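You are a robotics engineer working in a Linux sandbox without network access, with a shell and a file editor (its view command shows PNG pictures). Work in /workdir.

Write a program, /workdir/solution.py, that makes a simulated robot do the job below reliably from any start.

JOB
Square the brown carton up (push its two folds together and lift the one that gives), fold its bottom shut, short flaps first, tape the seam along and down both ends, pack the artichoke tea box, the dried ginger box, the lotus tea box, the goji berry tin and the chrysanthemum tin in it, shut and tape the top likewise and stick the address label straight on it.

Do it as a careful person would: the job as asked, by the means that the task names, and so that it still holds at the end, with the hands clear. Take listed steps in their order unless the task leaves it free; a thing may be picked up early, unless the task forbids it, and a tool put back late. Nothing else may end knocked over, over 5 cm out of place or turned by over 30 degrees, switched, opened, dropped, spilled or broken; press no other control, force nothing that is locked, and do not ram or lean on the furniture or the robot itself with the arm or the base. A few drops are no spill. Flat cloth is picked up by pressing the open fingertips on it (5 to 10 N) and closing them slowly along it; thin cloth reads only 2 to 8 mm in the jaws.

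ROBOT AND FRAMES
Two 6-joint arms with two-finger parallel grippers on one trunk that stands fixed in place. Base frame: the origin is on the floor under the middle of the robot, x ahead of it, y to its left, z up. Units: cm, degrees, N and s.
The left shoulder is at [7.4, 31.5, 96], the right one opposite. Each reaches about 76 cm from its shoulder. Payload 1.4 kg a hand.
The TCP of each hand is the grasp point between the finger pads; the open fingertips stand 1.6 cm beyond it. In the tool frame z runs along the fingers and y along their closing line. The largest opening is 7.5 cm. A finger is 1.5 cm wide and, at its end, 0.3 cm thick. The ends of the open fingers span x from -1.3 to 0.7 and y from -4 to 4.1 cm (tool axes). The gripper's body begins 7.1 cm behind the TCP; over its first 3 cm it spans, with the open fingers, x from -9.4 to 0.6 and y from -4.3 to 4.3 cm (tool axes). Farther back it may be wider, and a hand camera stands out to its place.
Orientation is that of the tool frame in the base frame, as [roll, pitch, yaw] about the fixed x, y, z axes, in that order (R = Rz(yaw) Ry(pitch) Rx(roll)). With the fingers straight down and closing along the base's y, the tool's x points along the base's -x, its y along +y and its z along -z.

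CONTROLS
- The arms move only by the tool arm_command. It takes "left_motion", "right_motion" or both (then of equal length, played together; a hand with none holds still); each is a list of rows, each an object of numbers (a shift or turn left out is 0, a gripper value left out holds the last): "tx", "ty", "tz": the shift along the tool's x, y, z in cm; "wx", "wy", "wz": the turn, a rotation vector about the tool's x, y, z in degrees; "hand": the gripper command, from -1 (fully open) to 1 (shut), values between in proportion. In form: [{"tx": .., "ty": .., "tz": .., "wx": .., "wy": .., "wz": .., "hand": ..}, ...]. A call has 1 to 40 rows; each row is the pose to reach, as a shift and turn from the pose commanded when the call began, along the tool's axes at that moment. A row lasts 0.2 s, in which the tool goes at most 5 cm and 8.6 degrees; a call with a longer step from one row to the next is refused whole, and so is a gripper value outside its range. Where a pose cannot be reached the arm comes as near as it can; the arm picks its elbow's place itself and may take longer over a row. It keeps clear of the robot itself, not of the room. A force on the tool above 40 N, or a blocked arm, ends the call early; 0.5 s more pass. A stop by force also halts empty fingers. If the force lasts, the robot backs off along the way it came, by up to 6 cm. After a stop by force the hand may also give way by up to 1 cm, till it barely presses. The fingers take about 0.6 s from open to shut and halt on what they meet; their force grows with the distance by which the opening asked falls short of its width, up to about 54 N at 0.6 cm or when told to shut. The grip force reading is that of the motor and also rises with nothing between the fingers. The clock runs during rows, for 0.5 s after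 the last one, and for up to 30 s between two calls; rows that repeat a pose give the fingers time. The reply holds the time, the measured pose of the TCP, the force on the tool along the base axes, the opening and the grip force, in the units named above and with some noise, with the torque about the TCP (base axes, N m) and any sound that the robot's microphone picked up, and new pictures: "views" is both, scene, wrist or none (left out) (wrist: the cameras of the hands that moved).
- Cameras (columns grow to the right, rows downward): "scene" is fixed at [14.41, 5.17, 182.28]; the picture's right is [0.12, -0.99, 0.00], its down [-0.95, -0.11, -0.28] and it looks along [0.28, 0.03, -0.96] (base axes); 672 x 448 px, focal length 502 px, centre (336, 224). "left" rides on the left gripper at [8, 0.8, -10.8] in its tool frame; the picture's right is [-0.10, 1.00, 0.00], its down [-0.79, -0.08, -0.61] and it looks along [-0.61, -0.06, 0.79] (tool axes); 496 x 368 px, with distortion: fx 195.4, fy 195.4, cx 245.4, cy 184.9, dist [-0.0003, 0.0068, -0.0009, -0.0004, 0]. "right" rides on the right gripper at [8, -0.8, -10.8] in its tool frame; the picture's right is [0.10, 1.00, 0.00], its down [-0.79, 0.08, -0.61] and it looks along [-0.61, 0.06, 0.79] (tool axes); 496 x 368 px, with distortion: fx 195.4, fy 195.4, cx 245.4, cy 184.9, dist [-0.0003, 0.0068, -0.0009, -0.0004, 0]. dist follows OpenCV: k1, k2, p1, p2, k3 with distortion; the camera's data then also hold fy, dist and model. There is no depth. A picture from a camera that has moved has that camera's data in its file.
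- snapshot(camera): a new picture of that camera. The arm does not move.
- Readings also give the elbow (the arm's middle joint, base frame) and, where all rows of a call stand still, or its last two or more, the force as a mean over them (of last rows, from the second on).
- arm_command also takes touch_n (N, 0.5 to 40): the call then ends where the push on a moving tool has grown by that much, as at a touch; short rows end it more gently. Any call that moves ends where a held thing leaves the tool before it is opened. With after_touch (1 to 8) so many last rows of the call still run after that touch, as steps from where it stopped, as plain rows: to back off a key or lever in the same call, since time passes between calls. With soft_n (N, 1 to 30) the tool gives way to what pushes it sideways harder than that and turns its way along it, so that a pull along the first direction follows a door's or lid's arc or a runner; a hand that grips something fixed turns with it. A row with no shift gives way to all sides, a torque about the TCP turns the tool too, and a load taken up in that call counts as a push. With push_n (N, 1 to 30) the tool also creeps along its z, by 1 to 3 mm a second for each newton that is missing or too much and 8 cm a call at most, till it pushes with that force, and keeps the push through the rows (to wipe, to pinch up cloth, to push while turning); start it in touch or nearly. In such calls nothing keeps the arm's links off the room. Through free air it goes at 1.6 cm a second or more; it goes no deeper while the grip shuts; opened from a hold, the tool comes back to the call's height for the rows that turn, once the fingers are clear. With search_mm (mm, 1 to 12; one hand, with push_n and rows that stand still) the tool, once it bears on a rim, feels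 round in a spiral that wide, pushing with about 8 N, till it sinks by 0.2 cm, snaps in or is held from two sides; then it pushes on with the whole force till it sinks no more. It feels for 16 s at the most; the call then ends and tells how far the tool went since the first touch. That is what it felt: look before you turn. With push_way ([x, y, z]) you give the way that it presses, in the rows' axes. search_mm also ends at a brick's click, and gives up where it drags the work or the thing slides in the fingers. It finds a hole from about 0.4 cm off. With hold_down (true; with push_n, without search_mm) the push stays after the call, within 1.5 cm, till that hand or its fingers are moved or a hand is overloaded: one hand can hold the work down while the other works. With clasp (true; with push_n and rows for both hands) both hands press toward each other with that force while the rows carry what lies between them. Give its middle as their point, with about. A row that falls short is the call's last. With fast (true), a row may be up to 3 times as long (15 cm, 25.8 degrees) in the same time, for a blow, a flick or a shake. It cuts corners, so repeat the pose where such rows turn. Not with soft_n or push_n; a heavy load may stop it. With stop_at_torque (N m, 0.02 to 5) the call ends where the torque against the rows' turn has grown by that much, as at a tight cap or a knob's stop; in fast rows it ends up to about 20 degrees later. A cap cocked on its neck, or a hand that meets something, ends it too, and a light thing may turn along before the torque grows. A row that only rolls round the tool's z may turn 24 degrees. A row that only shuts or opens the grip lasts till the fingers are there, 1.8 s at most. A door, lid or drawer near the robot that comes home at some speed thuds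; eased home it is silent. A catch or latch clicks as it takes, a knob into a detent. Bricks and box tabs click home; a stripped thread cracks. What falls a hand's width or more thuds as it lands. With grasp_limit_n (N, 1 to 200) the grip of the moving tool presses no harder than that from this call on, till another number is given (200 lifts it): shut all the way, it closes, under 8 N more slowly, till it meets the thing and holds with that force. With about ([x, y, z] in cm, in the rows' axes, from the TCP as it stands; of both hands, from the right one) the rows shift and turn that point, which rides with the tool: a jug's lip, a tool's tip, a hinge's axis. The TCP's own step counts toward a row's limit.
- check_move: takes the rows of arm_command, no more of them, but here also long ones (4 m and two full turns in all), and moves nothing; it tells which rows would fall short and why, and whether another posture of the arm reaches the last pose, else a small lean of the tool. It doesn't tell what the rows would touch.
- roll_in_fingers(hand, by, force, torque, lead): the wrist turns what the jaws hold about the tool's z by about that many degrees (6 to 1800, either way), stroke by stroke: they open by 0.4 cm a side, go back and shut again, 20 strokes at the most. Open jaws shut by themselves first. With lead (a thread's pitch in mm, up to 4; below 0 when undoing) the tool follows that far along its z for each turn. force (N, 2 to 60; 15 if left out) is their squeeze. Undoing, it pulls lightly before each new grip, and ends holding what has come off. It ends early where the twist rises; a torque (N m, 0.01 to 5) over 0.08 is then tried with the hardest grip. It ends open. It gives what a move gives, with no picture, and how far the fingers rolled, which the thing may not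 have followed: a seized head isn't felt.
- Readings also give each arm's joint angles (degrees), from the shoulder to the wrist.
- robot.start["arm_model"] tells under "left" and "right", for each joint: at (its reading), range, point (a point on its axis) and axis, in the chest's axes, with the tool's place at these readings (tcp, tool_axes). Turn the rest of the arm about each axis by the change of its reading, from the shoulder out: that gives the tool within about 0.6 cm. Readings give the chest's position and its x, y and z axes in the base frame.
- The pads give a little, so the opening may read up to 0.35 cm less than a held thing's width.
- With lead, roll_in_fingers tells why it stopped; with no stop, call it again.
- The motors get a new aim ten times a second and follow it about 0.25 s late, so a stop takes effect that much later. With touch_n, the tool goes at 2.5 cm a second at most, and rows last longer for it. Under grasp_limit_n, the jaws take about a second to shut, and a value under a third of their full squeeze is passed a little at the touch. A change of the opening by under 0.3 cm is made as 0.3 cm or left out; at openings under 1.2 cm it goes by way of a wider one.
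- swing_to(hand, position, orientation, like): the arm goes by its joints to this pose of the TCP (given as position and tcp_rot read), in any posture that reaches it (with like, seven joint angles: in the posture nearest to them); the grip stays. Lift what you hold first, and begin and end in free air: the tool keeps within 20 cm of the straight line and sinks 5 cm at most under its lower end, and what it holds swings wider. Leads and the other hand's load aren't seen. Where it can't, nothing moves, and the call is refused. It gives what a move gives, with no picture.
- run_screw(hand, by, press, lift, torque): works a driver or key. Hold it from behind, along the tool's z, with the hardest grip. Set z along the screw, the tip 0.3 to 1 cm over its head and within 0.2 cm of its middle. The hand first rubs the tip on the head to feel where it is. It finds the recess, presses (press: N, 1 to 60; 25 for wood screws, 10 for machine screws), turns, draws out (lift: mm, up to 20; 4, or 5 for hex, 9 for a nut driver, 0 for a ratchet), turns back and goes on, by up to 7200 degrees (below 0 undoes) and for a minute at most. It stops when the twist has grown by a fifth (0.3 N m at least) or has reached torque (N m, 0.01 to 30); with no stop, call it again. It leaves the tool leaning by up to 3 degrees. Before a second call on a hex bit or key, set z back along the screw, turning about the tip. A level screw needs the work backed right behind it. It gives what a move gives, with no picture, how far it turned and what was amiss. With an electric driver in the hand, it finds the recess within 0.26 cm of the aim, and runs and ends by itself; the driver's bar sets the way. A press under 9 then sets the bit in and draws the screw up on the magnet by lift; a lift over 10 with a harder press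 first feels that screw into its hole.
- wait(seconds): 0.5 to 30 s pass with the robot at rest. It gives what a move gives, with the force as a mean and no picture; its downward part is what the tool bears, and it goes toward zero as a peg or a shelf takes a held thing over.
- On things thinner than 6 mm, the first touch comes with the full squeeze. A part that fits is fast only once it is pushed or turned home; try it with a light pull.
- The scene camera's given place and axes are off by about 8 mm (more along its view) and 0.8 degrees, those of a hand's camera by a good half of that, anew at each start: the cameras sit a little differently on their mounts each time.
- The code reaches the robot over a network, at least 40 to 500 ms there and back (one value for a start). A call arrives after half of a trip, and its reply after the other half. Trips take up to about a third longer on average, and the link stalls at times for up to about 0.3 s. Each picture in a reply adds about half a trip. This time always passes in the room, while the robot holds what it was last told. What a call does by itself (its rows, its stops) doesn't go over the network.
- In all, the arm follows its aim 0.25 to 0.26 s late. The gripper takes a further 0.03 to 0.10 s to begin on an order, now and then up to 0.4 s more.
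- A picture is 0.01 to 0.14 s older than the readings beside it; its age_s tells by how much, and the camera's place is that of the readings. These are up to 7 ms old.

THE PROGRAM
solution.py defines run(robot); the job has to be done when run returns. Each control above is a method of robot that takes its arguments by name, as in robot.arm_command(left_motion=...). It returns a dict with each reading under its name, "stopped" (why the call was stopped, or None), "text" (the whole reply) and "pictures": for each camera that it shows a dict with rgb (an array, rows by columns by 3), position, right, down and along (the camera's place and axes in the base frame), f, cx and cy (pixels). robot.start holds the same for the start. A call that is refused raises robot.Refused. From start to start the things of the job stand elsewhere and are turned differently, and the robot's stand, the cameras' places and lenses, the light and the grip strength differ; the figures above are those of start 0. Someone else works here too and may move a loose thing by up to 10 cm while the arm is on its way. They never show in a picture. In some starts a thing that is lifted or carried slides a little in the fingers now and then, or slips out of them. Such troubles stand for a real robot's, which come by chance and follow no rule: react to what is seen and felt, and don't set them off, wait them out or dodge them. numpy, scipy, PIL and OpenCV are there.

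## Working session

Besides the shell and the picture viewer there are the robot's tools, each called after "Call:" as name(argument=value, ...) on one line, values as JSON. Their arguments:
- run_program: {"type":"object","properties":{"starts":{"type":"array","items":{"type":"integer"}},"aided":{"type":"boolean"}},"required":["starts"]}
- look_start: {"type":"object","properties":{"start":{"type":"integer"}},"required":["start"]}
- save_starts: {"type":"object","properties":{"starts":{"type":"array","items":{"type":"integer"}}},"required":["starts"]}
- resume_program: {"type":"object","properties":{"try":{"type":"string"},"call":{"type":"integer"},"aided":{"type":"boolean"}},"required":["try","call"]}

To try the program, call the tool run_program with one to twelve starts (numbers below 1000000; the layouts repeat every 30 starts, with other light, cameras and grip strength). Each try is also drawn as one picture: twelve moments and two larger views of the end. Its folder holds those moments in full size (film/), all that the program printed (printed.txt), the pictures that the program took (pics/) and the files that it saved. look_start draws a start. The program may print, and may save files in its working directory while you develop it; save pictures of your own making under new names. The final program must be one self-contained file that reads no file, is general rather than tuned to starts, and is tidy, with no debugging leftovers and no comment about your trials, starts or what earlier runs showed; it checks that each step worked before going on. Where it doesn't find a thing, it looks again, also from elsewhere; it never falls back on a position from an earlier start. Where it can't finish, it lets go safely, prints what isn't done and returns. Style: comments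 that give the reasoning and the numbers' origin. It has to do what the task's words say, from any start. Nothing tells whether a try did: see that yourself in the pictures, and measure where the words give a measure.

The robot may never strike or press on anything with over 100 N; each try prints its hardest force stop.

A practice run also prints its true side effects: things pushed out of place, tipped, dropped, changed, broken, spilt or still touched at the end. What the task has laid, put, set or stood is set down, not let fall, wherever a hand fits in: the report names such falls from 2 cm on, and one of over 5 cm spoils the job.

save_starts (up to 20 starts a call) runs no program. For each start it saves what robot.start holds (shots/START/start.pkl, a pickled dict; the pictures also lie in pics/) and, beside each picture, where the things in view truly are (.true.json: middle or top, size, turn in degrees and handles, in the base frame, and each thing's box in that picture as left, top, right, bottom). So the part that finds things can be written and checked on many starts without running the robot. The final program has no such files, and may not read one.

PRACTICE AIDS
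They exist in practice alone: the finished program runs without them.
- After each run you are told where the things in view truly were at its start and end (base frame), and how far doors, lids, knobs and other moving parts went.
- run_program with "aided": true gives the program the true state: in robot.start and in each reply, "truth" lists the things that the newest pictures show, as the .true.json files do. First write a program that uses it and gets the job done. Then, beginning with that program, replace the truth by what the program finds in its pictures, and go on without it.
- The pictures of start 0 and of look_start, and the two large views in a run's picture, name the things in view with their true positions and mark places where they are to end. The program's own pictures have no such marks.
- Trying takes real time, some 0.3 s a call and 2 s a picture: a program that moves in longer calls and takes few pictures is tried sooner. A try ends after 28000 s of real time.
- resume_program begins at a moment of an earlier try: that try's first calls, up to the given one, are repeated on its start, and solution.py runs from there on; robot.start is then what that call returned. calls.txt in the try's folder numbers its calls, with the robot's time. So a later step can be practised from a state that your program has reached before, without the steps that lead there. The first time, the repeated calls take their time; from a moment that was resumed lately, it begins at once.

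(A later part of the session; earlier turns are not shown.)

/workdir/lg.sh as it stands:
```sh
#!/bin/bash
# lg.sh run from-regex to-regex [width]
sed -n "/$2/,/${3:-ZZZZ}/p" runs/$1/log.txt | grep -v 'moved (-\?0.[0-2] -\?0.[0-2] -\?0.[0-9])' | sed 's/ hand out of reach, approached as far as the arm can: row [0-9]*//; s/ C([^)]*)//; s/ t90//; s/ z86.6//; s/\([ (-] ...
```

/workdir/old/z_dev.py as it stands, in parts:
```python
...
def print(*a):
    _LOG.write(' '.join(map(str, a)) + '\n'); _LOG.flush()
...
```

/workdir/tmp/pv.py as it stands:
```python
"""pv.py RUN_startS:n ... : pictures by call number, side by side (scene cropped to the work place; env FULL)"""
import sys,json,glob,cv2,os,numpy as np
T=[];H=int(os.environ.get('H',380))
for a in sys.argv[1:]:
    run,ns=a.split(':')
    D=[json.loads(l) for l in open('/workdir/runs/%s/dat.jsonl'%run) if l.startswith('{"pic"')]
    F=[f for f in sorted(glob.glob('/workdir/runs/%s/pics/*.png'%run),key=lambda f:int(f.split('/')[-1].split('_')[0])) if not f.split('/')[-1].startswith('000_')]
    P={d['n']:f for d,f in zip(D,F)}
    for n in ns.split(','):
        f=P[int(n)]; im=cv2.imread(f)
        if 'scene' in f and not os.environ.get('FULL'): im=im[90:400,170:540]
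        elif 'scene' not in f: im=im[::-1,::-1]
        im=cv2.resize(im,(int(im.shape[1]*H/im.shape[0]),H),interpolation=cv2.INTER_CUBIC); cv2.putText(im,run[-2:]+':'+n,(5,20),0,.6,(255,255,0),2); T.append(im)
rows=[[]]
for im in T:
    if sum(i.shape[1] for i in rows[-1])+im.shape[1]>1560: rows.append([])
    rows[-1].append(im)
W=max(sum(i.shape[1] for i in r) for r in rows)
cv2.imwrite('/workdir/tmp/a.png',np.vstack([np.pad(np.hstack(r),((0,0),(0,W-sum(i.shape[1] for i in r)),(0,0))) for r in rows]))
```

```bash
cd /workdir; for s in 100 102 104 105 108 109 110 91 92 97 98; do echo "-- $s"; grep -E '^ *(tape |  tail|TROUBLE the (tape|roller))|\] +(tape |tail)' runs/039_start$s/log.txt | cut -c1-150 | paste -sd'|' | sed 's/TROUBLE the/!/g; s/  */ /g' | fold -w 250; done
```

```text
-- 100
 tail right ?87788877770000| tail left 655555555553000|tape 7777777777777777777777 555555 888778| tail right 998888787787888| tail left 988888887888888|tape 7777777777777777777777 988888 888888
-- 102
! roller has left its way| tail right 998888888996100| tail left 654445555553000|tape 7777777777777777777777 554554 888889| tail right 998888888888887| tail left 988788887888899|tape 8777777777777777777777 988889 888998
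-- 104
 tail right 778777877880000| tail left 000000000000000|tape 7777777777777777777777 000000 ??9777|! tape does not cover the seam and both ends| tail right 889999999994111| tail left 100000000000000|tape 7777777777777777777877 000000 999899| tail right
 998888878881011| tail left 000000000000000|tape 7777777777778878776778 000000 988987|! tape does not cover the seam and both ends| tail right 999989898883000| tail left 000000000000000|tape 7777777777787777777777 000000 999998| tail right 9999988988
83000| tail left 311121112222000|tape 8777777777788777777777 221111 999999|! tape does not cover the seam and both ends| tail right 999998989994001| tail left 654455555553000|tape 8787777777777777777778 555555 999999| tail right 999998787888798| tail
 left 000000001788889|tape 7788888777777788777777 000000 998888|! tape does not cover the seam and both ends| tail right 988888788878888| tail left 000000003888788|tape 7777788877777777778877 000000 988987| tail right 999988887778888| tail left 98888
8788888888|tape 7788777777778888878777 888888 988888
-- 105
 tail right ?87878788770000| tail left 765455454554000|tape 7766666676666666777776 556555 878778| tail right 988888888888888| tail left 988898888877887|tape 7777777777766668777777 989988 888888
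-- 108
 tail right 888999888870000| tail left 776666666664000|tape 7777777777777777777777 777666 999899| tail right 988888877888888| tail left 887877787777788|tape 7888877777777888777777 998888 888888
-- 109
 tail right 988788777773000| tail left 877777777773000|tape 7766666677676666666677 787777 887877| tail right 998897777778999| tail left 988877777776777|tape 6666676777666666667777 887888 788987
-- 110
 tail right 777677777773000| tail left 877677677784000|tape 5666666567656666666666 776666 ?87777| tail right 877778877777877| tail left 987888887777777|tape 6566666677656666666777 788887 777777
-- 91
 tail right 666766666665000| tail left 976666767775000|tape 6666666666766666666666 776766 866667| tail right 887777788777778| tail left 988888788777778|tape 6667777777666677677777 887887 877787
-- 92
 tail right 667677777770000| tail left 977700000000000|tape 6666666666656666665666 770760 767666|! tape does not cover the seam and both ends| tail right 988988888884011| tail left 866600000000000|tape 6666666677666666666776 760550 899888|! roller ha
s left its way| tail right 988877777772000| tail left 977700000000000|tape 6666666666666666666666 770660 988987| tail right 889999999981111| tail left 766400000000000|tape 6666665666756666666666 640640 889899|! tape does not cover the seam and both e
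nds| tail right 988888888872000| tail left 655100000000000|tape 6666666666656666666666 620510 888888| tail right 988887877774111| tail left 877676777676000|tape 6666666766777776667766 777666 887878| tail right 978888888889899| tail left 9988777777777
87|tape 6666666666666666667776 887988 888788
-- 97
 tail right 677777777771000| tail left 878888887775000|tape 6776666776667766566766 888778 666777| tail right 998888888888889| tail left 988887777877878|tape 6677666777666677666777 888887 889888
-- 98
 tail right 766678877770000| tail left 755555455553000|tape 7777777777767777767767 555554 788666| tail right 987877778777878| tail left 000000003777788|tape 7777777777177777777771 000000 887878|! tape does not cover the seam and both ends| tail right
 988888777888899| tail left 000000001788888|tape 7777777777088777777770 000000 988888| tail right 988888787877888| tail left 000000027788888|tape 7777777777077777788871 000000 888977|! tape does not cover the seam and both ends| tail right 9988777778
88989| tail left 000000277777887|tape 7777777777176677777771 000000 986987| tail right 999887788889888| tail left 000277777888889|tape 7777777777077777777771 037028 988878|! tape does not cover the seam and both ends| tail right 888878888888879| tail
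 left 000277777777788|tape 7777777777077777777770 027027 887777| tail right 988777888878789| tail left 977778877777888|tape 7777777776777777777767 777777 887777
```

```bash
cd /workdir; grep -n "TAPE_RIGHT\b" -B12 -A42 src/f_poses.py | sed -n 1,90p; ./lg.sh 039_start98 '== 13 ' '== 14 ' | grep -E "ran|heard|tape |TROUBLE|slid" | cut -c1-150 | head -40
```

```text
99-
100-def gun_over(y, z, lean):
101-    """The gun with its roller over the seam (rim axes); it lays tape toward +y, and the handle leans that way."""
102-    along = -Z * cos(lean) - Y * sin(lean)
103-    return Pose([0, y, z], np.column_stack([along, np.cross(-X, along), -X]))
104-
105-
106-TOP, END = CARD / 2 + ROLLER_R, LONG / 2 + CARD + ROLLER_R  # the roller's middle on the top and on an end wall
107-TAIL = -5.5  # how far the tape goes down each end, as on the instruction board
108-# The roller's way as (y, z, lean, push along y, push down, speed). So soft an arm cannot press round a corner, so the
109-# roller takes both in the air. The blade cuts if the handle leans far back from the normal of what the roller bears on,
110-# so the gun lies down before the left corner. It leans over the right corner as far as its side plate allows.
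111:TAPE_RIGHT = [(-LONG / 2, TOP + 2.5, 12, 0, 0, 16), (-END - 2, TOP + 1.5, 8, 0, 0, 10), (-END - 2, TAIL + 1, 8, 0, 0, 12),
112-              (-END, TAIL + 1, 8, 0, 0, 3), (-END, TAIL + 1, 8, 5.5, 0, 4), (-END, -0.8, 8, 5.5, 0, 4),
113-              (0.6 - END, TOP + 1.2, 8, 0, 0, 5), (-10.4, TOP + 1, 10, 0, 0, 6), (-10, TOP, 10, 0, 6, 5)]
114-TAPE_TOP = [(-5, TOP, 12, 1, 6, 5), (2, TOP, 22, 1, 6, 6), (5, TOP, 36, 1, 6, 8), (8, TOP, 52, 0.5, 6, 8)]
115-TAPE_LEFT = [(9, TOP, 68, 0, 5, 8), (10, TOP, 76, 0, 0, 8), (END + 1.2, TOP, 84, 0, 0, 8), (END + 1.2, -1.2, 86, 0, 0, 8),
116-             (END, -1.2, 86, -8, 0, 5), (END, TAIL, 86, -8, 1.5, 4), (END, TAIL - 0.2, 86, -8, 1.5, 0.5),
117-             (END + 2.5, TAIL, 86, 0, 0, 8), (END + 3, 7, 45, 0, 0, 16)]
118-
119-
120-def aloft(hand):
121-    """Held level, the gun bends the wrist by 8 degrees, and at the end of a call the robot may take
122-    that for a blocked arm. So in free air the hand dips (rim axes), which shortens the gun's lever by a third."""
123-    return Pose(hand.p - [6, 0, 3], turn(35 * Y) @ hand.R)
124-
125-
126-CLASPS = dict(left=(1, 38, 25, 45), right=(-1, 40, 60, 120))
127-
128-
129-def clasping(side, force=0, off=0):
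130-    """A fingertip against an end wall, seen from the point midway between the hands. The rest
131-    of the hand stays beyond the wall's plane, so that the carton can turn past it."""
132-    sign, lean, swing, spin = CLASPS[side]
133-    back = vec(-cos(swing), 0, sin(swing))
134-    R = frame(-sign * Y * sin(lean) - back * cos(lean), np.cross(back, Y)) @ turn(spin * Z)
135-    return tips(sign * (LONG / 2 + CARD + 0.3 + off) * Y, R, -sign * force * Y)
136-
137-
138-# The clasp lies this far from the far wall and over the table: level with the carton's centre of
139-# gravity and 4.5 cm on this side of it, so that the lifted carton tips away by its own weight.
140-CLASP_BACK, CLASP_UP = 12.4, 11.6
141-
142-
143-def laying_down(start, end):
144-    """The point between the hands while they lift the standing carton, tip it and let it down on its far wall."""
145-    first = start @ Pose([WIDE / 2 + CARD - CLASP_BACK, 0, CLASP_UP])
146-    foot = end @ Pose(-(HIGH / 2 + FLAP) * X)
147-    arc = [foot @ Pose(turn(tilt * Y) @ vec(-CLASP_BACK, 0, CLASP_UP) + up * Z, turn(hands * Y))
148-           for tilt, hands, up in ((35, 42, 2.4), (45, 44, 0.6), (55, 44, 0), (67, 44, 0), (79, 44, 0), (90, 44, 0))]
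149-    middle = first.toward(arc[0], 0.4)
150-    return [first, first + 1.5 * Z, middle + (arc[0].p[2] - 1.5 - middle.p[2]) * Z] + arc
151-
152-
153-FLOOR = 1.5 * CARD - HIGH  # of the upright carton, below its rim
407  see tape g q0.94/209  (34.7 19.5 76.9 -88.6) D(.4 .0 .0 .6)
408 round |l(.1 .1 .3) w5.00 |r(.2 .1 .5) w3.20 D(.4 .5 .1)  tape gun
410  see tape g q0.89/169  (34.6 19.5 76.9 -88.8) D(.4 .0 .0 .8)
417  see tape g q0.78/117  slid(.0 0 .2 .1 -.9 .1)
   >> 419  heard: rip, rip, snap
427  see tape g q0.70/99  slid(.0 .0 .3 .2 -1.2 .1)
   >> 429  heard: rip, rip, rip
430 ran right |l(-.2 -.1 -.3) w2.20 |r(0 .0 .1) D(.4 .6 -.3)  (-.4 -9.8 1.2)
   >> 432  heard: rip, rip, rip, rip
432 ran top |l(.0 .2 .2) w2.20 |r(0 .1 .1) D(.4 .6 -.3)  (.3 8.8 .9)
   >> 435  heard: snap
435 ran left |l(.2 .1 -.1) w2.20 |r(.1 .1 .1) D(.4 .6 -.3)  (-15.9 10.9 5.8)
443  see tape g q0.95/209  (34.2 20.5 76.9 -91.0) D(.5 0 .0 1.0)
tape 7777777777177777777771 000000 887878
TROUBLE the tape does not cover the seam and both ends
tape 7777777777088777777770 000000 988888
468  see tape g q0.94/213  (34.3 20.5 76.9 -90.8) D(.4 0 .0 .8)
469 round |l(.2 .0 .2) w4.95 D(.4 .5 .3)  tape gun
471  see tape g q0.90/169  (34.2 20.5 76.9 -90.8) D(.5 0 .0 .8)
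478  see tape g q0.66/97  slid(.1 .0 .4 -.1 -.5 .2)
   >> 480  heard: rip, rip, rip
481 ran right |l(-.2 -.2 -.1) w2.20 |r(.2 -.1 .0) D(.4 .6 -.3)  (-.4 -10.0 1.4)
   >> 483  heard: rip, rip, rip, rip
483 ran top |l(0 .4 .1) w2.20 |r(-.1 .1 .0) D(.4 .6 -.3)  (.3 8.9 1.0)
   >> 485  heard: snap, rip, snap, rip, snap
486 ran left |l(.3 .1 -.1) w2.20 |r(.2 .2 .1) D(.4 .6 -.3)  (-15.9 10.9 5.8)
494  see tape g q0.95/209  (34.4 19.9 76.9 -90.4) D(.6 -.1 .0 1.4)
tape 7777777777077777788871 000000 888977
TROUBLE the tape does not cover the seam and both ends
tape 7777777777176677777771 000000 986987
519  see tape g q0.93/214  (34.5 19.9 76.9 -90.2) D(.6 -.1 .0 1.2)
520 round |l(.1 .1 .3) w5.00 D(.4 .6 .3)  tape gun
522  see tape g q0.91/164  (34.5 19.9 76.9 -90.3) D(.6 -.1 .0 1.3)
529  see tape g q0.70/94  slid(.1 .0 .3 -.2 -.6 .2)
   >> 531  heard: rip, rip, rip
532 ran right |l(-.1 -.2 0) w2.20 |r(.2 0 .1) D(.4 .6 -.5)  (-.2 -10.0 1.4)
   >> 534  heard: rip, rip, rip, rip
534 ran top |l(-.1 .2 .2) w2.20 |r(0 .1 .1) D(.4 .6 -.5)  (.2 8.7 1.1)
   >> 536  heard: snap, rip, snap, rip, snap
537 ran left |l(.3 .2 -.2) w2.20 |r(.1 .1 .1) D(.4 .6 -.5)  (-15.9 10.9 5.7)
```

```bash
cd /workdir; ./lg.sh 039_start92 '== 4 ' '== 5 ' | grep -E "ran|heard|tape [0-9]|TROUBLE|slid|tail left" | cut -c1-150 | head -60; python3 - <<'E'
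import json
for r in ('92','98','104'):
    L=open('/workdir/runs/039_start%s/log.txt'%r).read().split('\n')
    print(r,[L[i-1].split()[0:2] for i,l in enumerate(L) if 'tail left' in l])
E
```

```text
141  see tape g q0.81/140  slid(.0 .0 .0 .0 -.5 .5)
   >> 142  heard: rip
   >> 143  heard: rip, rip, snap
151  see tape g q0.79/123  slid(0 .0 .2 .1 -.9 .6)
   >> 153  heard: rip, rip
   >> 154  heard: rip
154 ran right |l(.0 -.2 .2) |r(.3 .0 .2) D(1.1 -.9 -1.2)  (.2 -10.2 1.6)
   >> 156  heard: rip, rip, rip, rip
156 ran top |l(0 .3 -.4) |r(.1 .2 .2) D(1.1 -.9 -1.2)  (.1 8.9 .6)
   >> 158  heard: rip
   >> 159  heard: snap
159 ran left |l(.1 .1 .9) |r(.1 .1 .1) D(1.0 -.9 -1.2)  (-15.7 10.9 6.6)
  tail left 977700000000000
tape 6666666666656666665666 770760 767666
TROUBLE the tape does not cover the seam and both ends
  tail left 866600000000000
tape 6666666677666666666776 760550 899888
202  see tape g q0.72/119  slid(.0 .0 .3 0 -.4 .5)
   >> 204 stopped in row 40 (left hand): the arm was blocked; the commanded pose is now the measured one heard: rip, rip, rip
204 ran right |l(.0 .0 .0) |r(.0 .0 .0) D(1.1 -1.0 -2.1)  (-.3 -10.3 1.7)
   >> 205  heard: snap
TROUBLE the roller has left its way
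  tail left 977700000000000
tape 6666666666666666666666 770660 988987
242  see tape g q0.76/117  slid(-.1 .0 .2 .1 -.1 .3)
   >> 244  heard: rip, rip
   >> 245  heard: rip
245 ran right |l(0 -.3 .3) |r(.4 -.1 .0) D(1.2 -1.1 -2.3)  (.0 -10.3 1.7)
   >> 247  heard: rip, rip, rip, rip
247 ran top |l(.0 .2 -.2) |r(.1 .1 .1) D(1.2 -1.1 -2.3)  (.1 8.9 .9)
   >> 249  heard: rip
   >> 250  heard: snap
250 ran left |l(.3 .1 .5) |r(.2 .1 .0) D(1.1 -1.1 -2.3)  (-15.6 10.9 6.3)
  tail left 766400000000000
tape 6666665666756666666666 640640 889899
TROUBLE the tape does not cover the seam and both ends
  tail left 655100000000000
tape 6666666666656666666666 620510 888888
293  see tape g q0.75/119  slid(0 .0 .2 .1 -.3 .3)
   >> 295  heard: rip, rip, rip
296 ran right |l(0 -.3 .1) |r(.2 0 .0) D(1.2 -.9 -2.7)  (-.1 -10.3 1.6)
   >> 298  heard: rip, rip, rip, rip
298 ran top |l(0 .3 -.1) |r(.1 .1 .0) D(1.2 -.9 -2.7)  (.1 8.9 .9)
   >> 300  heard: rip, rip
   >> 301  heard: snap
301 ran left |l(.2 .1 .5) |r(.2 .0 0) D(1.2 -.9 -2.7)  (-15.8 10.9 6.3)
  tail left 877676777676000
tape 6666666766777776667766 777666 887878
92 [['175', 'see'], ['189', 'see'], ['229', 'see'], ['266', 'see'], ['280', 'see'], ['317', 'see'], ['561', 'see']]
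98 [['205', 'see'], ['451', 'see'], ['465', 'see'], ['502', 'see'], ['516', 'see'], ['553', 'see'], ['567', 'see'], ['604', 'see']]
104 [['175', 'see'], ['189', 'see'], ['226', 'see'], ['240', 'see'], ['277', 'see'], ['291', 'see'], ['536', 'see'], ['550', 'see'], ['587', 'see']]
```

```bash
cd /workdir; H=380 python3 tmp/pv.py 039_start92:174,265,316 039_start98:450,501,552 039_start104:174,225,276; ./lg.sh 039_start104 '== 13 ' '== 14 ' | grep -E "ran|heard|tape [0-9]|TROUBLE|slid|tail left" | cut -c1-150 | head -30;  ./lg.sh 039_start102 '== 4 ' '== 5 ' | grep -E "ran|heard|stopped|tape [0-9]|TROUBLE|slid|tail left" | cut -c1-190 | head -12
```

```text
502  see tape g q0.75/120  slid(.1 0 .2 -.1 -1.1 .1)
   >> 504  heard: rip, rip, snap
512  see tape g q0.76/115  slid(.1 0 .3 -.2 -1.3 .4)
   >> 514  heard: rip, rip, rip
515 ran right |l(-.1 .0 0) w2.19 |r(.1 .1 .1) D(-.6 .3 1.6)  (-.3 -9.8 1.4)
   >> 517  heard: rip, rip, rip, rip
517 ran top |l(.0 .4 .0) w2.19 |r(.1 .1 .1) D(-.6 .3 1.6)  (.3 8.9 .9)
   >> 519  heard: rip
   >> 520  heard: snap
520 ran left |l(.3 .3 .1) w2.19 |r(.2 .1 .2) D(-.6 .3 1.6)  (-15.8 11.0 6.1)
  tail left 000000001788889
tape 7788888777777788777777 000000 998888
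TROUBLE the tape does not cover the seam and both ends
  tail left 000000003888788
tape 7777788877777777778877 000000 988987
563  see tape g q0.71/103  slid(-.1 0 .4 -.5 -3.2 .3)
   >> 565  heard: rip, rip, rip
566 ran right |l(-.2 0 -.3) w2.19 |r(.4 .0 .1) D(-.6 .7 1.5)  (-.6 -9.8 1.2)
   >> 568  heard: rip, rip, rip, rip
568 ran top |l(.0 .4 .0) w2.19 |r(.2 .2 .1) D(-.6 .7 1.5)  (.3 8.9 .7)
   >> 570  heard: rip, rip, rip, snap, rip, snap
571 ran left |l(.2 .2 .1) w2.19 |r(.2 .2 .2) D(-.6 .7 1.5)  (-15.9 11.0 6.0)
  tail left 988888788888888
tape 7788777777778888878777 888888 988888
171  see tape g q0.75/99  slid(.2 0 .3 .0 .0 .1)
   >> 172  heard: rip
   >> 173  heard: rip, rip, snap
181  see tape g q0.68/88  slid(.6 0 .6 0 -1.6 .1)
   >> 183  heard: rip, rip, rip
184 ran right |l(.1 -.1 .7) w2.17 |r(.1 .1 .1) D(-.4 -.7 -.4)  (.3 -10.1 2.1)
   >> 186  heard: rip, rip, rip, rip
186 ran top |l(.0 .3 0) w2.17 |r(0 .0 .2) D(-.4 -.7 -.4)  (.3 8.9 1.5)
   >> 188  heard: rip, rip
   >> 189  left (row 5: the arm can't take that pose from this posture; short by .7 cm and 3.0 degrees) heard: snap
189 ran left |l(.0 .0 .0) w2.17 |r(.0 .0 .1) D(-.5 -.9 .6)  (-8.8 13.4 6.1)
TROUBLE the roller has left its way
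```

View /workdir/tmp/a.png

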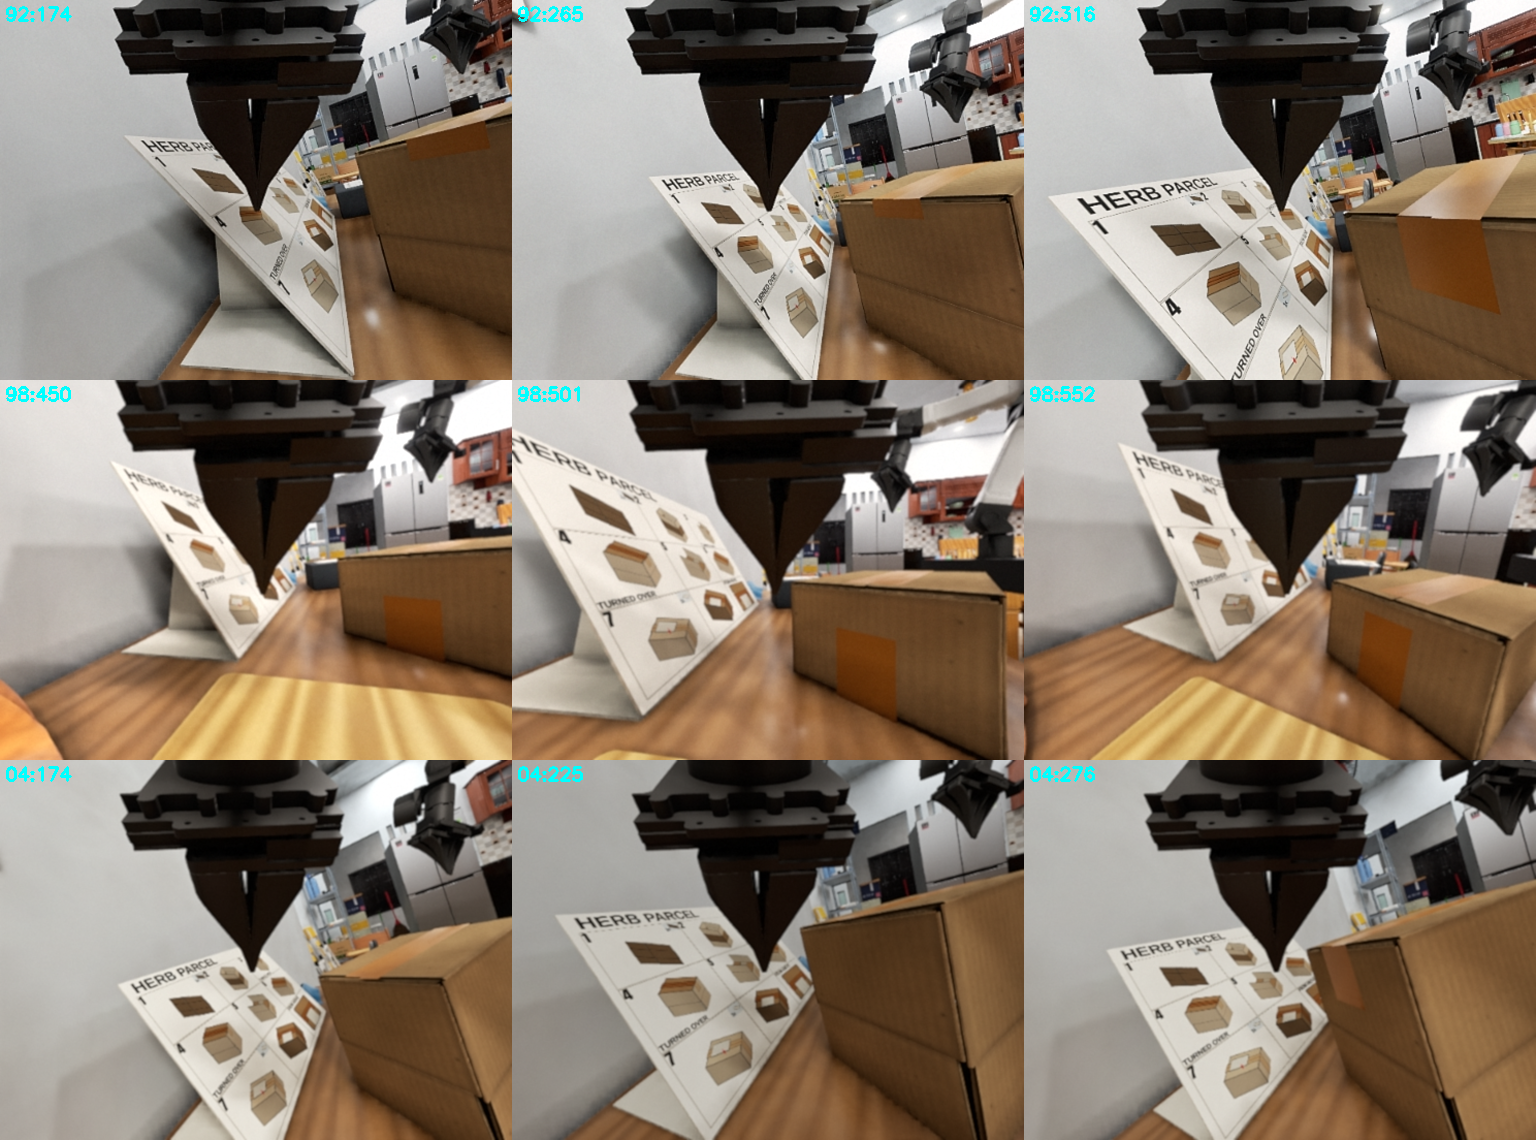

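```bash
cd /workdir; cat src/e_truth.py; cat src/c_move.py
```

```text
# ---------------- development layer: logs against the truth, resume ----------------
import json, time, os, pickle, base64, zlib, builtins
np.set_printoptions(suppress=True, linewidth=200)
_LOG = open('log.txt', 'w'); _DAT = open('dat.jsonl', 'w')
DEV = dict(n=0, T={}, new={}, pic=0, second='')
def note(*a):
    _LOG.write(' '.join(map(str, a)) + '\n'); _LOG.flush()
def digits(vs): return ''.join('?' if v != v else '%d' % np.clip(v * 30, 0, 9) for v in vs)
def f1(v): return '(' + ' '.join('%.1f' % x for x in v) + ')'
def dump(**kw):
    _DAT.write(json.dumps(kw, default=lambda a: a.tolist()) + '\n'); _DAT.flush()
def trace(arms, control, r):
    DEV['n'] += 1
    if r.get('clock', 0) > globals().get('LIMIT', 1500): raise RuntimeError('out of time')
    new = {t['name'].replace('brown carton ', ''): t for t in r.get('truth', [])}
    DEV['new'] = dict(DEV['new'] if control == 'snapshot' else {}, **new); DEV['T'].update(new)
    extra = [l[:260] for l in r['text'].split('\n') if l and not l.startswith(('left_', 'right_', 'chest', 'clock', 'left joints', 'right joints', 'stopped')) and 'stops so far' not in l]
    if control != 'snapshot' and (extra or r['stopped']): note('   >>', DEV['n'], (r['stopped'] or '')[:200], *extra)
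    dump(n=DEV['n'], control=control, extra=extra, r={k: v for k, v in r.items() if k not in ('pictures', 'text', 'arm_model')})
def flaps():
    return ' '.join('%s=%.0f' % (''.join(w[0] for w in n.split()), t['now']) for n, t in DEV['T'].items() if 'now' in t and (n == 'back wall' and abs(t['now'] - 90) > 4 or 'flap' in n and abs(t['now']) > 5 and abs(t['now'] - 90) > 1.5))
def carton_truth(c):
    T = DEV['T']; t = T['brown carton']; c = c.copy(); second = c.flaps['lower', 'near'] > 45
    yaw = yaw_of(c.place) + wrap(t['yaw'] + 90 - yaw_of(c.place), 180); R = turn(yaw * Z)
    for n in ('left wall', 'right wall', 'back wall'):
        if n in DEV['new'] or n in T and n == 'back wall': c.shear = 180 - T[n]['now'] if n == 'back wall' else T[n]['now']; break
    if second: c.shear = 90
    p = vec(*t['centre']) + R @ (-7.5 * cos(c.shear) * Y + (0 if c.lying else (-1 if second else 1) * (7.5 * sin(c.shear) + .175)) * X)
    c.place = spot(*p[:2], yaw)
    for wall, n in dict(left='left', right='right', near='back' if second else 'front', far='front' if second else 'back').items():
        k = '%s %s flap' % (n, 'top' if second else 'bottom')
        if k in T: c.flaps['upper', wall] = T[k]['now']
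    return c
def thing_truth(name):
    t = DEV['T'].get({'tape gun': 'red tape gun'}.get(name, name))
    return t and Pose(t['centre'], turn(t['yaw'] * Z)) @ {'tape gun': Pose([14.1, -4.9, 0]), 'address label': Pose(R=turn(90 * Z))}.get(name, Pose())
def off_truth(k):
    if 'brown carton' not in DEV['T']: return ''
    t = carton_truth(k).place
    return 'D%s t%.0f' % (f1([*(k.place.inv() @ t.p)[:2], wrap(yaw_of(t) - yaw_of(k.place))]), DEV['T']['brown carton']['tilt'])
def show(job, tag, *more):
    a, o = job.arms, '%d %s' % (DEV['n'], tag)
    for h in SIDES:
        e = a.tip(h) - a.goal[h] @ TIP
        if a.goal[h].gap(REST[h])[0] > 1: o += ' |%s%s' % (h[0], f1(job.carton.place.R.T @ e)) + (' w%.2f' % a.width(h) if .1 < a.width(h) < 7.3 else '')
    o += ' ' + off_truth(job.carton)
    for m in more:
        if m in DEV['T']: t = DEV['T'][m]; o += ' %s y%.0f t%.0f' % (f1(job.carton.place.inv() @ vec(*t['centre'])), wrap(t['yaw'] - yaw_of(job.carton.place) - 90, 180), t['tilt'])
    note(o, flaps(), *[m for m in more if m not in DEV['T']])
def show_look(job, name):
    e, c = job.eyes, job.carton; o = '%d  see %s q%.2f/%d %s' % (DEV['n'], name[:6], e.quality(name), e.seen.get(name, (0, 0))[1], DEV['second'] if DEV['second'][-1:] != '2' else '')
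    if name == 'carton':
        o += ' %s sh%.0f f%s %s %s' % (f1([*c.place.p[:2], yaw_of(c.place)]), c.shear, str([round(c.flaps['upper', w]) for w in OUT]).replace(', ', ','), off_truth(c), flaps())
    elif name in job.world.holder: g = job.world.places[name] @ GUN_GRIP; o += ' slid' + f1([*g.p, *turn_of(g.R)])
    else:
        p, t = e.place(name), thing_truth(name); o += ' ' + f1([*p.p, yaw_of(p)]) + (' D' + f1([*(t.p - p.p), wrap(yaw_of(t) - yaw_of(p), 180) * (name not in TINS)]) if t else '')
    note(o)
def film(job, *cams, always=False):
    if not always and not globals().get('FILM'): return
    for c in cams or ['scene']:
        trace(job.arms, 'snapshot', job.arms.robot.snapshot(camera=c)); dump(pic=c, n=DEV['n'], tag='film', expect=expected(job.world))
def expected(w):
    w = w.carton; return w and dict(p=w.place.p, yaw=yaw_of(w.place), lying=w.lying, shear=w.shear, flaps=list(w.flaps.values()))
def fake(robot): return hasattr(type(robot), 'FAKE')


# ---------------------------------------------------------------- moving the arms

STIFFNESS = vec(80, 80, 80, 10, 10, 10)  # N m per radian, from how far the tool gives under a known force
ROW_S = 0.2
CLEAR, APART = 3, 7  # gaps kept on the way: to things, and between the arms (the robot itself halts at 5)


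class Trouble(Exception):
    """A step has not worked."""


def other(side):
    return 'right' if side == 'left' else 'left'


class Arms:
    """Moves the arms to poses in the base frame. The joints are soft, so the pose sent (the
    aim) lies beyond the pose wanted (the goal) by what the push and the load will bend them."""

    def __init__(self, robot, obstacles):
        self.robot, self.obstacles, self.reply = robot, obstacles, robot.start
        self.chain = {s: Chain(robot.start, s) for s in SIDES}
        self.fault = {s: np.zeros(6) for s in SIDES}  # what the joints' readings are off by; the cameras find it
        self.read = {s: self.reading(s) for s in SIDES}
        self.goal, self.aim = dict(self.read), dict(self.read)
        self.adrift = set()  # arms whose aim the robot has changed on its own
        self.load = dict.fromkeys(SIDES)  # a weight as an upward force, and its point in the tool frame
        self.held = dict.fromkeys(SIDES, np.zeros((0, 4)))  # balls in the tool frame
        self.dice = np.random.default_rng(0)

    def call(self, control, **args):
        try:
            self.reply = getattr(self.robot, control)(**args)
        except self.robot.Refused as refusal:
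            raise Trouble('the robot has refused a move: %s' % refusal)
        self.read = {s: self.reading(s) for s in SIDES}
        trace(self, control, self.reply)  #D
        return self.reply

    def reading(self, side):
        angles = self.reply[side + '_tcp_rot']
        return Pose(self.reply[side + '_position'], Rotation.from_euler('xyz', angles, degrees=True).as_matrix())

    def pose(self, side):
        """Where the tool truly is."""
        chain, q = self.chain[side], np.array(self.reply[side + '_joint angles'])[JOINTS]
        read, true = chain.poses([q, q + self.fault[side]])
        return true @ read.inv() @ self.read[side]

    def tip(self, side):
        return self.pose(side) @ TIP

    def width(self, side):
        return self.reply[side + '_width']

    def hand(self, side):
        return np.vstack([hand_balls(self.width(side)), self.held[side]])

    def balls(self, side, pose):
        return self.chain[side].body(self.chain[side].solve([pose]), self.hand(side))

    def aims(self, side, goals):
        chain, aims = self.chain[side], []
        for goal, q in zip(goals, chain.solve(goals)):
            now, bend = chain.pose(q), -self.fault[side]
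            for force, at in filter(None, (goal.push, self.load[side])):
                points, axes = chain.links(q)
                bend = bend + np.degrees(np.cross(axes, (now @ at - points) / 100) @ force / STIFFNESS)
            aims.append(chain.pose(q + bend) @ now.inv() @ goal)
        return aims

    def move(self, **args):
        if not self.try_move(**args):
            raise Trouble('an arm was held up')

    def try_move(self, speed=20, spin=40, opening=None, late=False, rest=0, **args):
        """Straight lines through the poses given as left= and right= (cm/s and degrees/s, for all or for each), then so
        many rows of rest. The fingers take their opening at once, or late. Tells whether the arms went all the way."""
        goals = {s: args.pop(s) for s in SIDES if s in args}
        goals = {s: [g] if isinstance(g, Pose) else g for s, g in goals.items()}
        ways = {s: self.aims(s, g) for s, g in goals.items()}
        rows = {s: [self.aim[s]] for s in ways}
        for k, (pace, rate, _) in enumerate(np.broadcast(speed, spin, range(max(map(len, ways.values()))))):
            legs = {s: (rows[s][-1], way[min(k, len(way) - 1)]) for s, way in ways.items()}
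            far, round_ = np.max([a.gap(b) for a, b in legs.values()], axis=0)
            count = max(1, math.ceil(max(far / pace, round_ / rate) / ROW_S - 1e-6))
            for s, (a, b) in legs.items():
                rows[s] += [a.toward(b, (i + 1) / count) for i in range(count)]
        rows = {s: r[1:] + r[-1:] * rest for s, r in rows.items()}
        count = len(next(iter(rows.values())))
        for first in range(0, count, 40):
            part = {s: r[first:first + 40] for s, r in rows.items()}
            reply = self.call('arm_command', **{s + '_motion': [self.row(s, pose, None if late and k < count - 3 else opening)
                                                                for k, pose in enumerate(part[s], first)] for s in part}, **args)
            self.goal.update({s: goals[s][-1] for s in part})
            self.aim.update({s: part[s][-1] for s in part})
            if reply['stopped'] or 'out of reach' in reply['text']:
                for s in SIDES if reply['stopped'] else part:
                    self.lose_aim(s, part.get(s), reply)
                return False
        return True

    def lose_aim(self, side, rows, reply):
        """After a stop the robot keeps both tools where they are; after a row out of reach, it aims about at that row."""
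        short = re.search(r'out of reach[^\n]*?row (\d+)', reply['text'])
        self.goal[side] = self.pose(side)
        if short and not reply['stopped']:
            self.aim[side] = rows[min(max(int(short[1]) - 2, 0), len(rows) - 1)]
        else:
            self.aim[side], = self.aims(side, [self.goal[side]])
        self.adrift.add(side)

    def row(self, side, pose, opening):
        step = self.aim[side].inv() @ pose
        row = dict(zip(('tx', 'ty', 'tz', 'wx', 'wy', 'wz'), map(float, np.r_[step.p, turn_of(step.R)].round(4))))
        if opening and side in opening:
            row['hand'] = float(np.clip(1 - 2 * opening[side] / 7.5, -1, 1))
        return row

    def grip(self, side, opening, **args):
        """Under a force limit the fingers creep, so this waits till they are there or stand still."""
        for _ in range(5):
            before = self.width(side)
            self.try_move(**{side: self.goal[side]}, opening={side: opening}, rest=2, **args)
            if min(abs(self.width(side) - before) - 0.1, abs(self.width(side) - opening) - 0.5) < 0:
                break
        return self.width(side)

    def wait(self, seconds):
        self.call('wait', seconds=seconds)

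    def regain_aim(self, side):
        """Rows count from the robot's aim; swing_to sets that outright. Only in free air."""
        aim, = self.aims(side, [self.goal[side]])
        with contextlib.suppress(Trouble):
            if not self.call('swing_to', hand=side, position=aim.p.tolist(), like=self.reply[side + '_joint angles'],
                             orientation=Rotation.from_matrix(aim.R).as_euler('xyz', degrees=True).tolist())['stopped']:
                self.aim[side] = aim
                self.adrift.discard(side)
                return
        self.goal[side] = self.pose(side)
        self.aim[side], = self.aims(side, [self.goal[side]])

    def travel(self, opening=None, **goals):
        """Through free air to these poses, round whatever is in the way; both arms at once where they can.
        The fingers move only at the end, lest they shut on something in passing."""
        for _ in range(3):
            for side in sorted(self.adrift & set(goals)):
                self.regain_aim(side)
            blocks = self.obstacles()
            if len(goals) == 2 and self.together(goals, blocks, opening) or self.in_turn(goals, blocks, opening):
                astray = {s for s in goals if self.pose(s).gap(goals[s])[0] > 2.5}  # they come to rest within 1.5 cm of a true aim
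                note('ASTRAY', astray) if astray else DEV.update(rest=max(DEV.get('rest', 0), *[self.pose(s).gap(goals[s])[0] for s in goals]))  #D
                if not astray:
                    return
                self.adrift |= astray
            else:  # off what it has met, or in from the end of its reach
                met = self.reply['stopped']
                for side in sorted(self.adrift & set(goals)):
                    pose = self.pose(side)
                    self.try_move(**{side: pose + (2 * Z if met else 4 * unit(self.chain[side].points[1] - pose.p))}, speed=8)
        raise Trouble('an arm cannot get where it has to go')

    def in_turn(self, goals, blocks, opening):
        order = sorted(goals, key=lambda s: -gap_between(self.balls(s, goals[s]), self.balls(other(s), self.goal[other(s)]))[0])
        return all(self.follow({s: self.route(s, goals[s], blocks, self.balls(other(s), self.goal[other(s)]))}, opening) for s in order)

    def together(self, goals, blocks, opening):
        routes = {s: self.route(s, goals[s], blocks, None) for s in SIDES}
        count = max(rows[-1] for _, rows, _ in routes.values())
        left, right = (self.chain[s].body(resample(*routes[s][:2], count), self.hand(s)) for s in SIDES)
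        gaps = gap_between(left, right)
        return gaps.min() > min(APART, gaps[0], gaps[-1]) - 0.5 and self.follow(routes, opening)

    def follow(self, routes, opening):
        count = max(rows[-1] for _, rows, _ in routes.values())
        ways = {s: self.chain[s].poses(resample(Q, rows, count))[1:-1] + [goal] for s, (Q, rows, goal) in routes.items()}
        return self.try_move(**ways, speed=24, spin=42, opening=opening, late=True)

    def route(self, side, goal, blocks, other_arm):
        """The way on which the joints turn evenly if that is free, else the best of many ways
        over two points in between. Gives postures, the rows it takes to get to each, and the goal."""
        chain, start = self.chain[side], self.goal[side]
        ends = chain.solve([start, goal])
        best = np.linspace(*ends, 4)
        cost, = self.shortfall(side, best[None], blocks, other_arm)
        for spread in (6, 10, 14, 5, 3):
            if cost <= 0:
                break
            shifts = self.dice.normal(0, spread / 2, (40, 2, 3)) + [0, 0, 0.7 * spread]
            if spread > 5:
                bases = [start.toward(goal, share) for pair in self.dice.uniform(0, 0.35, (40, 2)) for share in (pair[0], 1 - pair[1])]
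            else:
                bases, shifts = chain.poses(best[1:3]) * 40, shifts - [0, 0, 0.5 * spread]
            vias = chain.solve([base + shift for base, shift in zip(bases, shifts.reshape(-1, 3))])
            vias = np.clip(vias, chain.low + [4, 4, 10, 4, 4, 4], chain.high - 4).reshape(40, 2, 6)
            ways = np.concatenate([np.tile(ends[0], (40, 1, 1)), vias, np.tile(ends[1], (40, 1, 1))], 1)
            costs = self.shortfall(side, ways, blocks, other_arm)
            pick = np.argmin(costs + 1e-4 * np.linalg.norm(np.diff(ways, axis=1), axis=2).sum(1))
            if costs[pick] < cost:
                best, cost = ways[pick], costs[pick]
        if cost > 0: note('route', side, 'short by %.1f' % cost)  #D
        Q = np.vstack([np.linspace(a, b, 12, endpoint=False) for a, b in zip(best, best[1:])] + [ends[1:]])
        poses = chain.poses(Q)
        steps = [a.gap(b) for a, b in zip(poses, poses[1:])]
        return Q, np.cumsum([0] + [max(far / 4.2, round_ / 7.6, 1e-6) for far, round_ in steps]), goal

    def shortfall(self, side, ways, blocks, other_arm):
        """By how much each way comes too near to anything. Near its ends it may be as near as they are."""
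        shares = np.linspace(0, 1, 9, endpoint=False)[:, None]
        Q = (ways[:, :-1, None] * (1 - shares) + ways[:, 1:, None] * shares).reshape(len(ways), -1, 6)
        Q = np.concatenate([Q, ways[:, -1:]], 1)
        balls = self.chain[side].body(Q.reshape(-1, 6), self.hand(side))[:, 4:]
        gaps = [block.gap(balls) - CLEAR for block in blocks]
        if other_arm is not None:
            gaps.append(gap_between(balls, other_arm) - APART)
        gaps = np.reshape(gaps, (-1, *Q.shape[:2]))
        places = balls[:, :, :3].mean(1).reshape(*Q.shape[:2], 3)
        wanted = np.minimum(0, np.minimum(*(gaps[..., k, None] + 0.1 * np.linalg.norm(places - places[:, k, None], axis=2) for k in (0, -1))))
        return np.maximum(wanted - 0.4 - gaps, 0).max((0, 2))

    def ease(self, side, poses, blocks, hand):
        """How comfortable poses are: the gap to things in cm, or less if a joint is near its end (8 degrees count 1 cm)."""
        chain = self.chain[side]
        Q = chain.solve(poses)
        balls = chain.body(Q, hand)[:, 4:]
        return np.min([chain.margin(Q) / 8] + [block.gap(balls) for block in blocks], axis=0)


def resample(Q, rows, count):
    at = np.linspace(0, rows[-1], max(2, math.ceil(count) + 1))
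    return np.column_stack([np.interp(at, rows, q) for q in Q.T])
```

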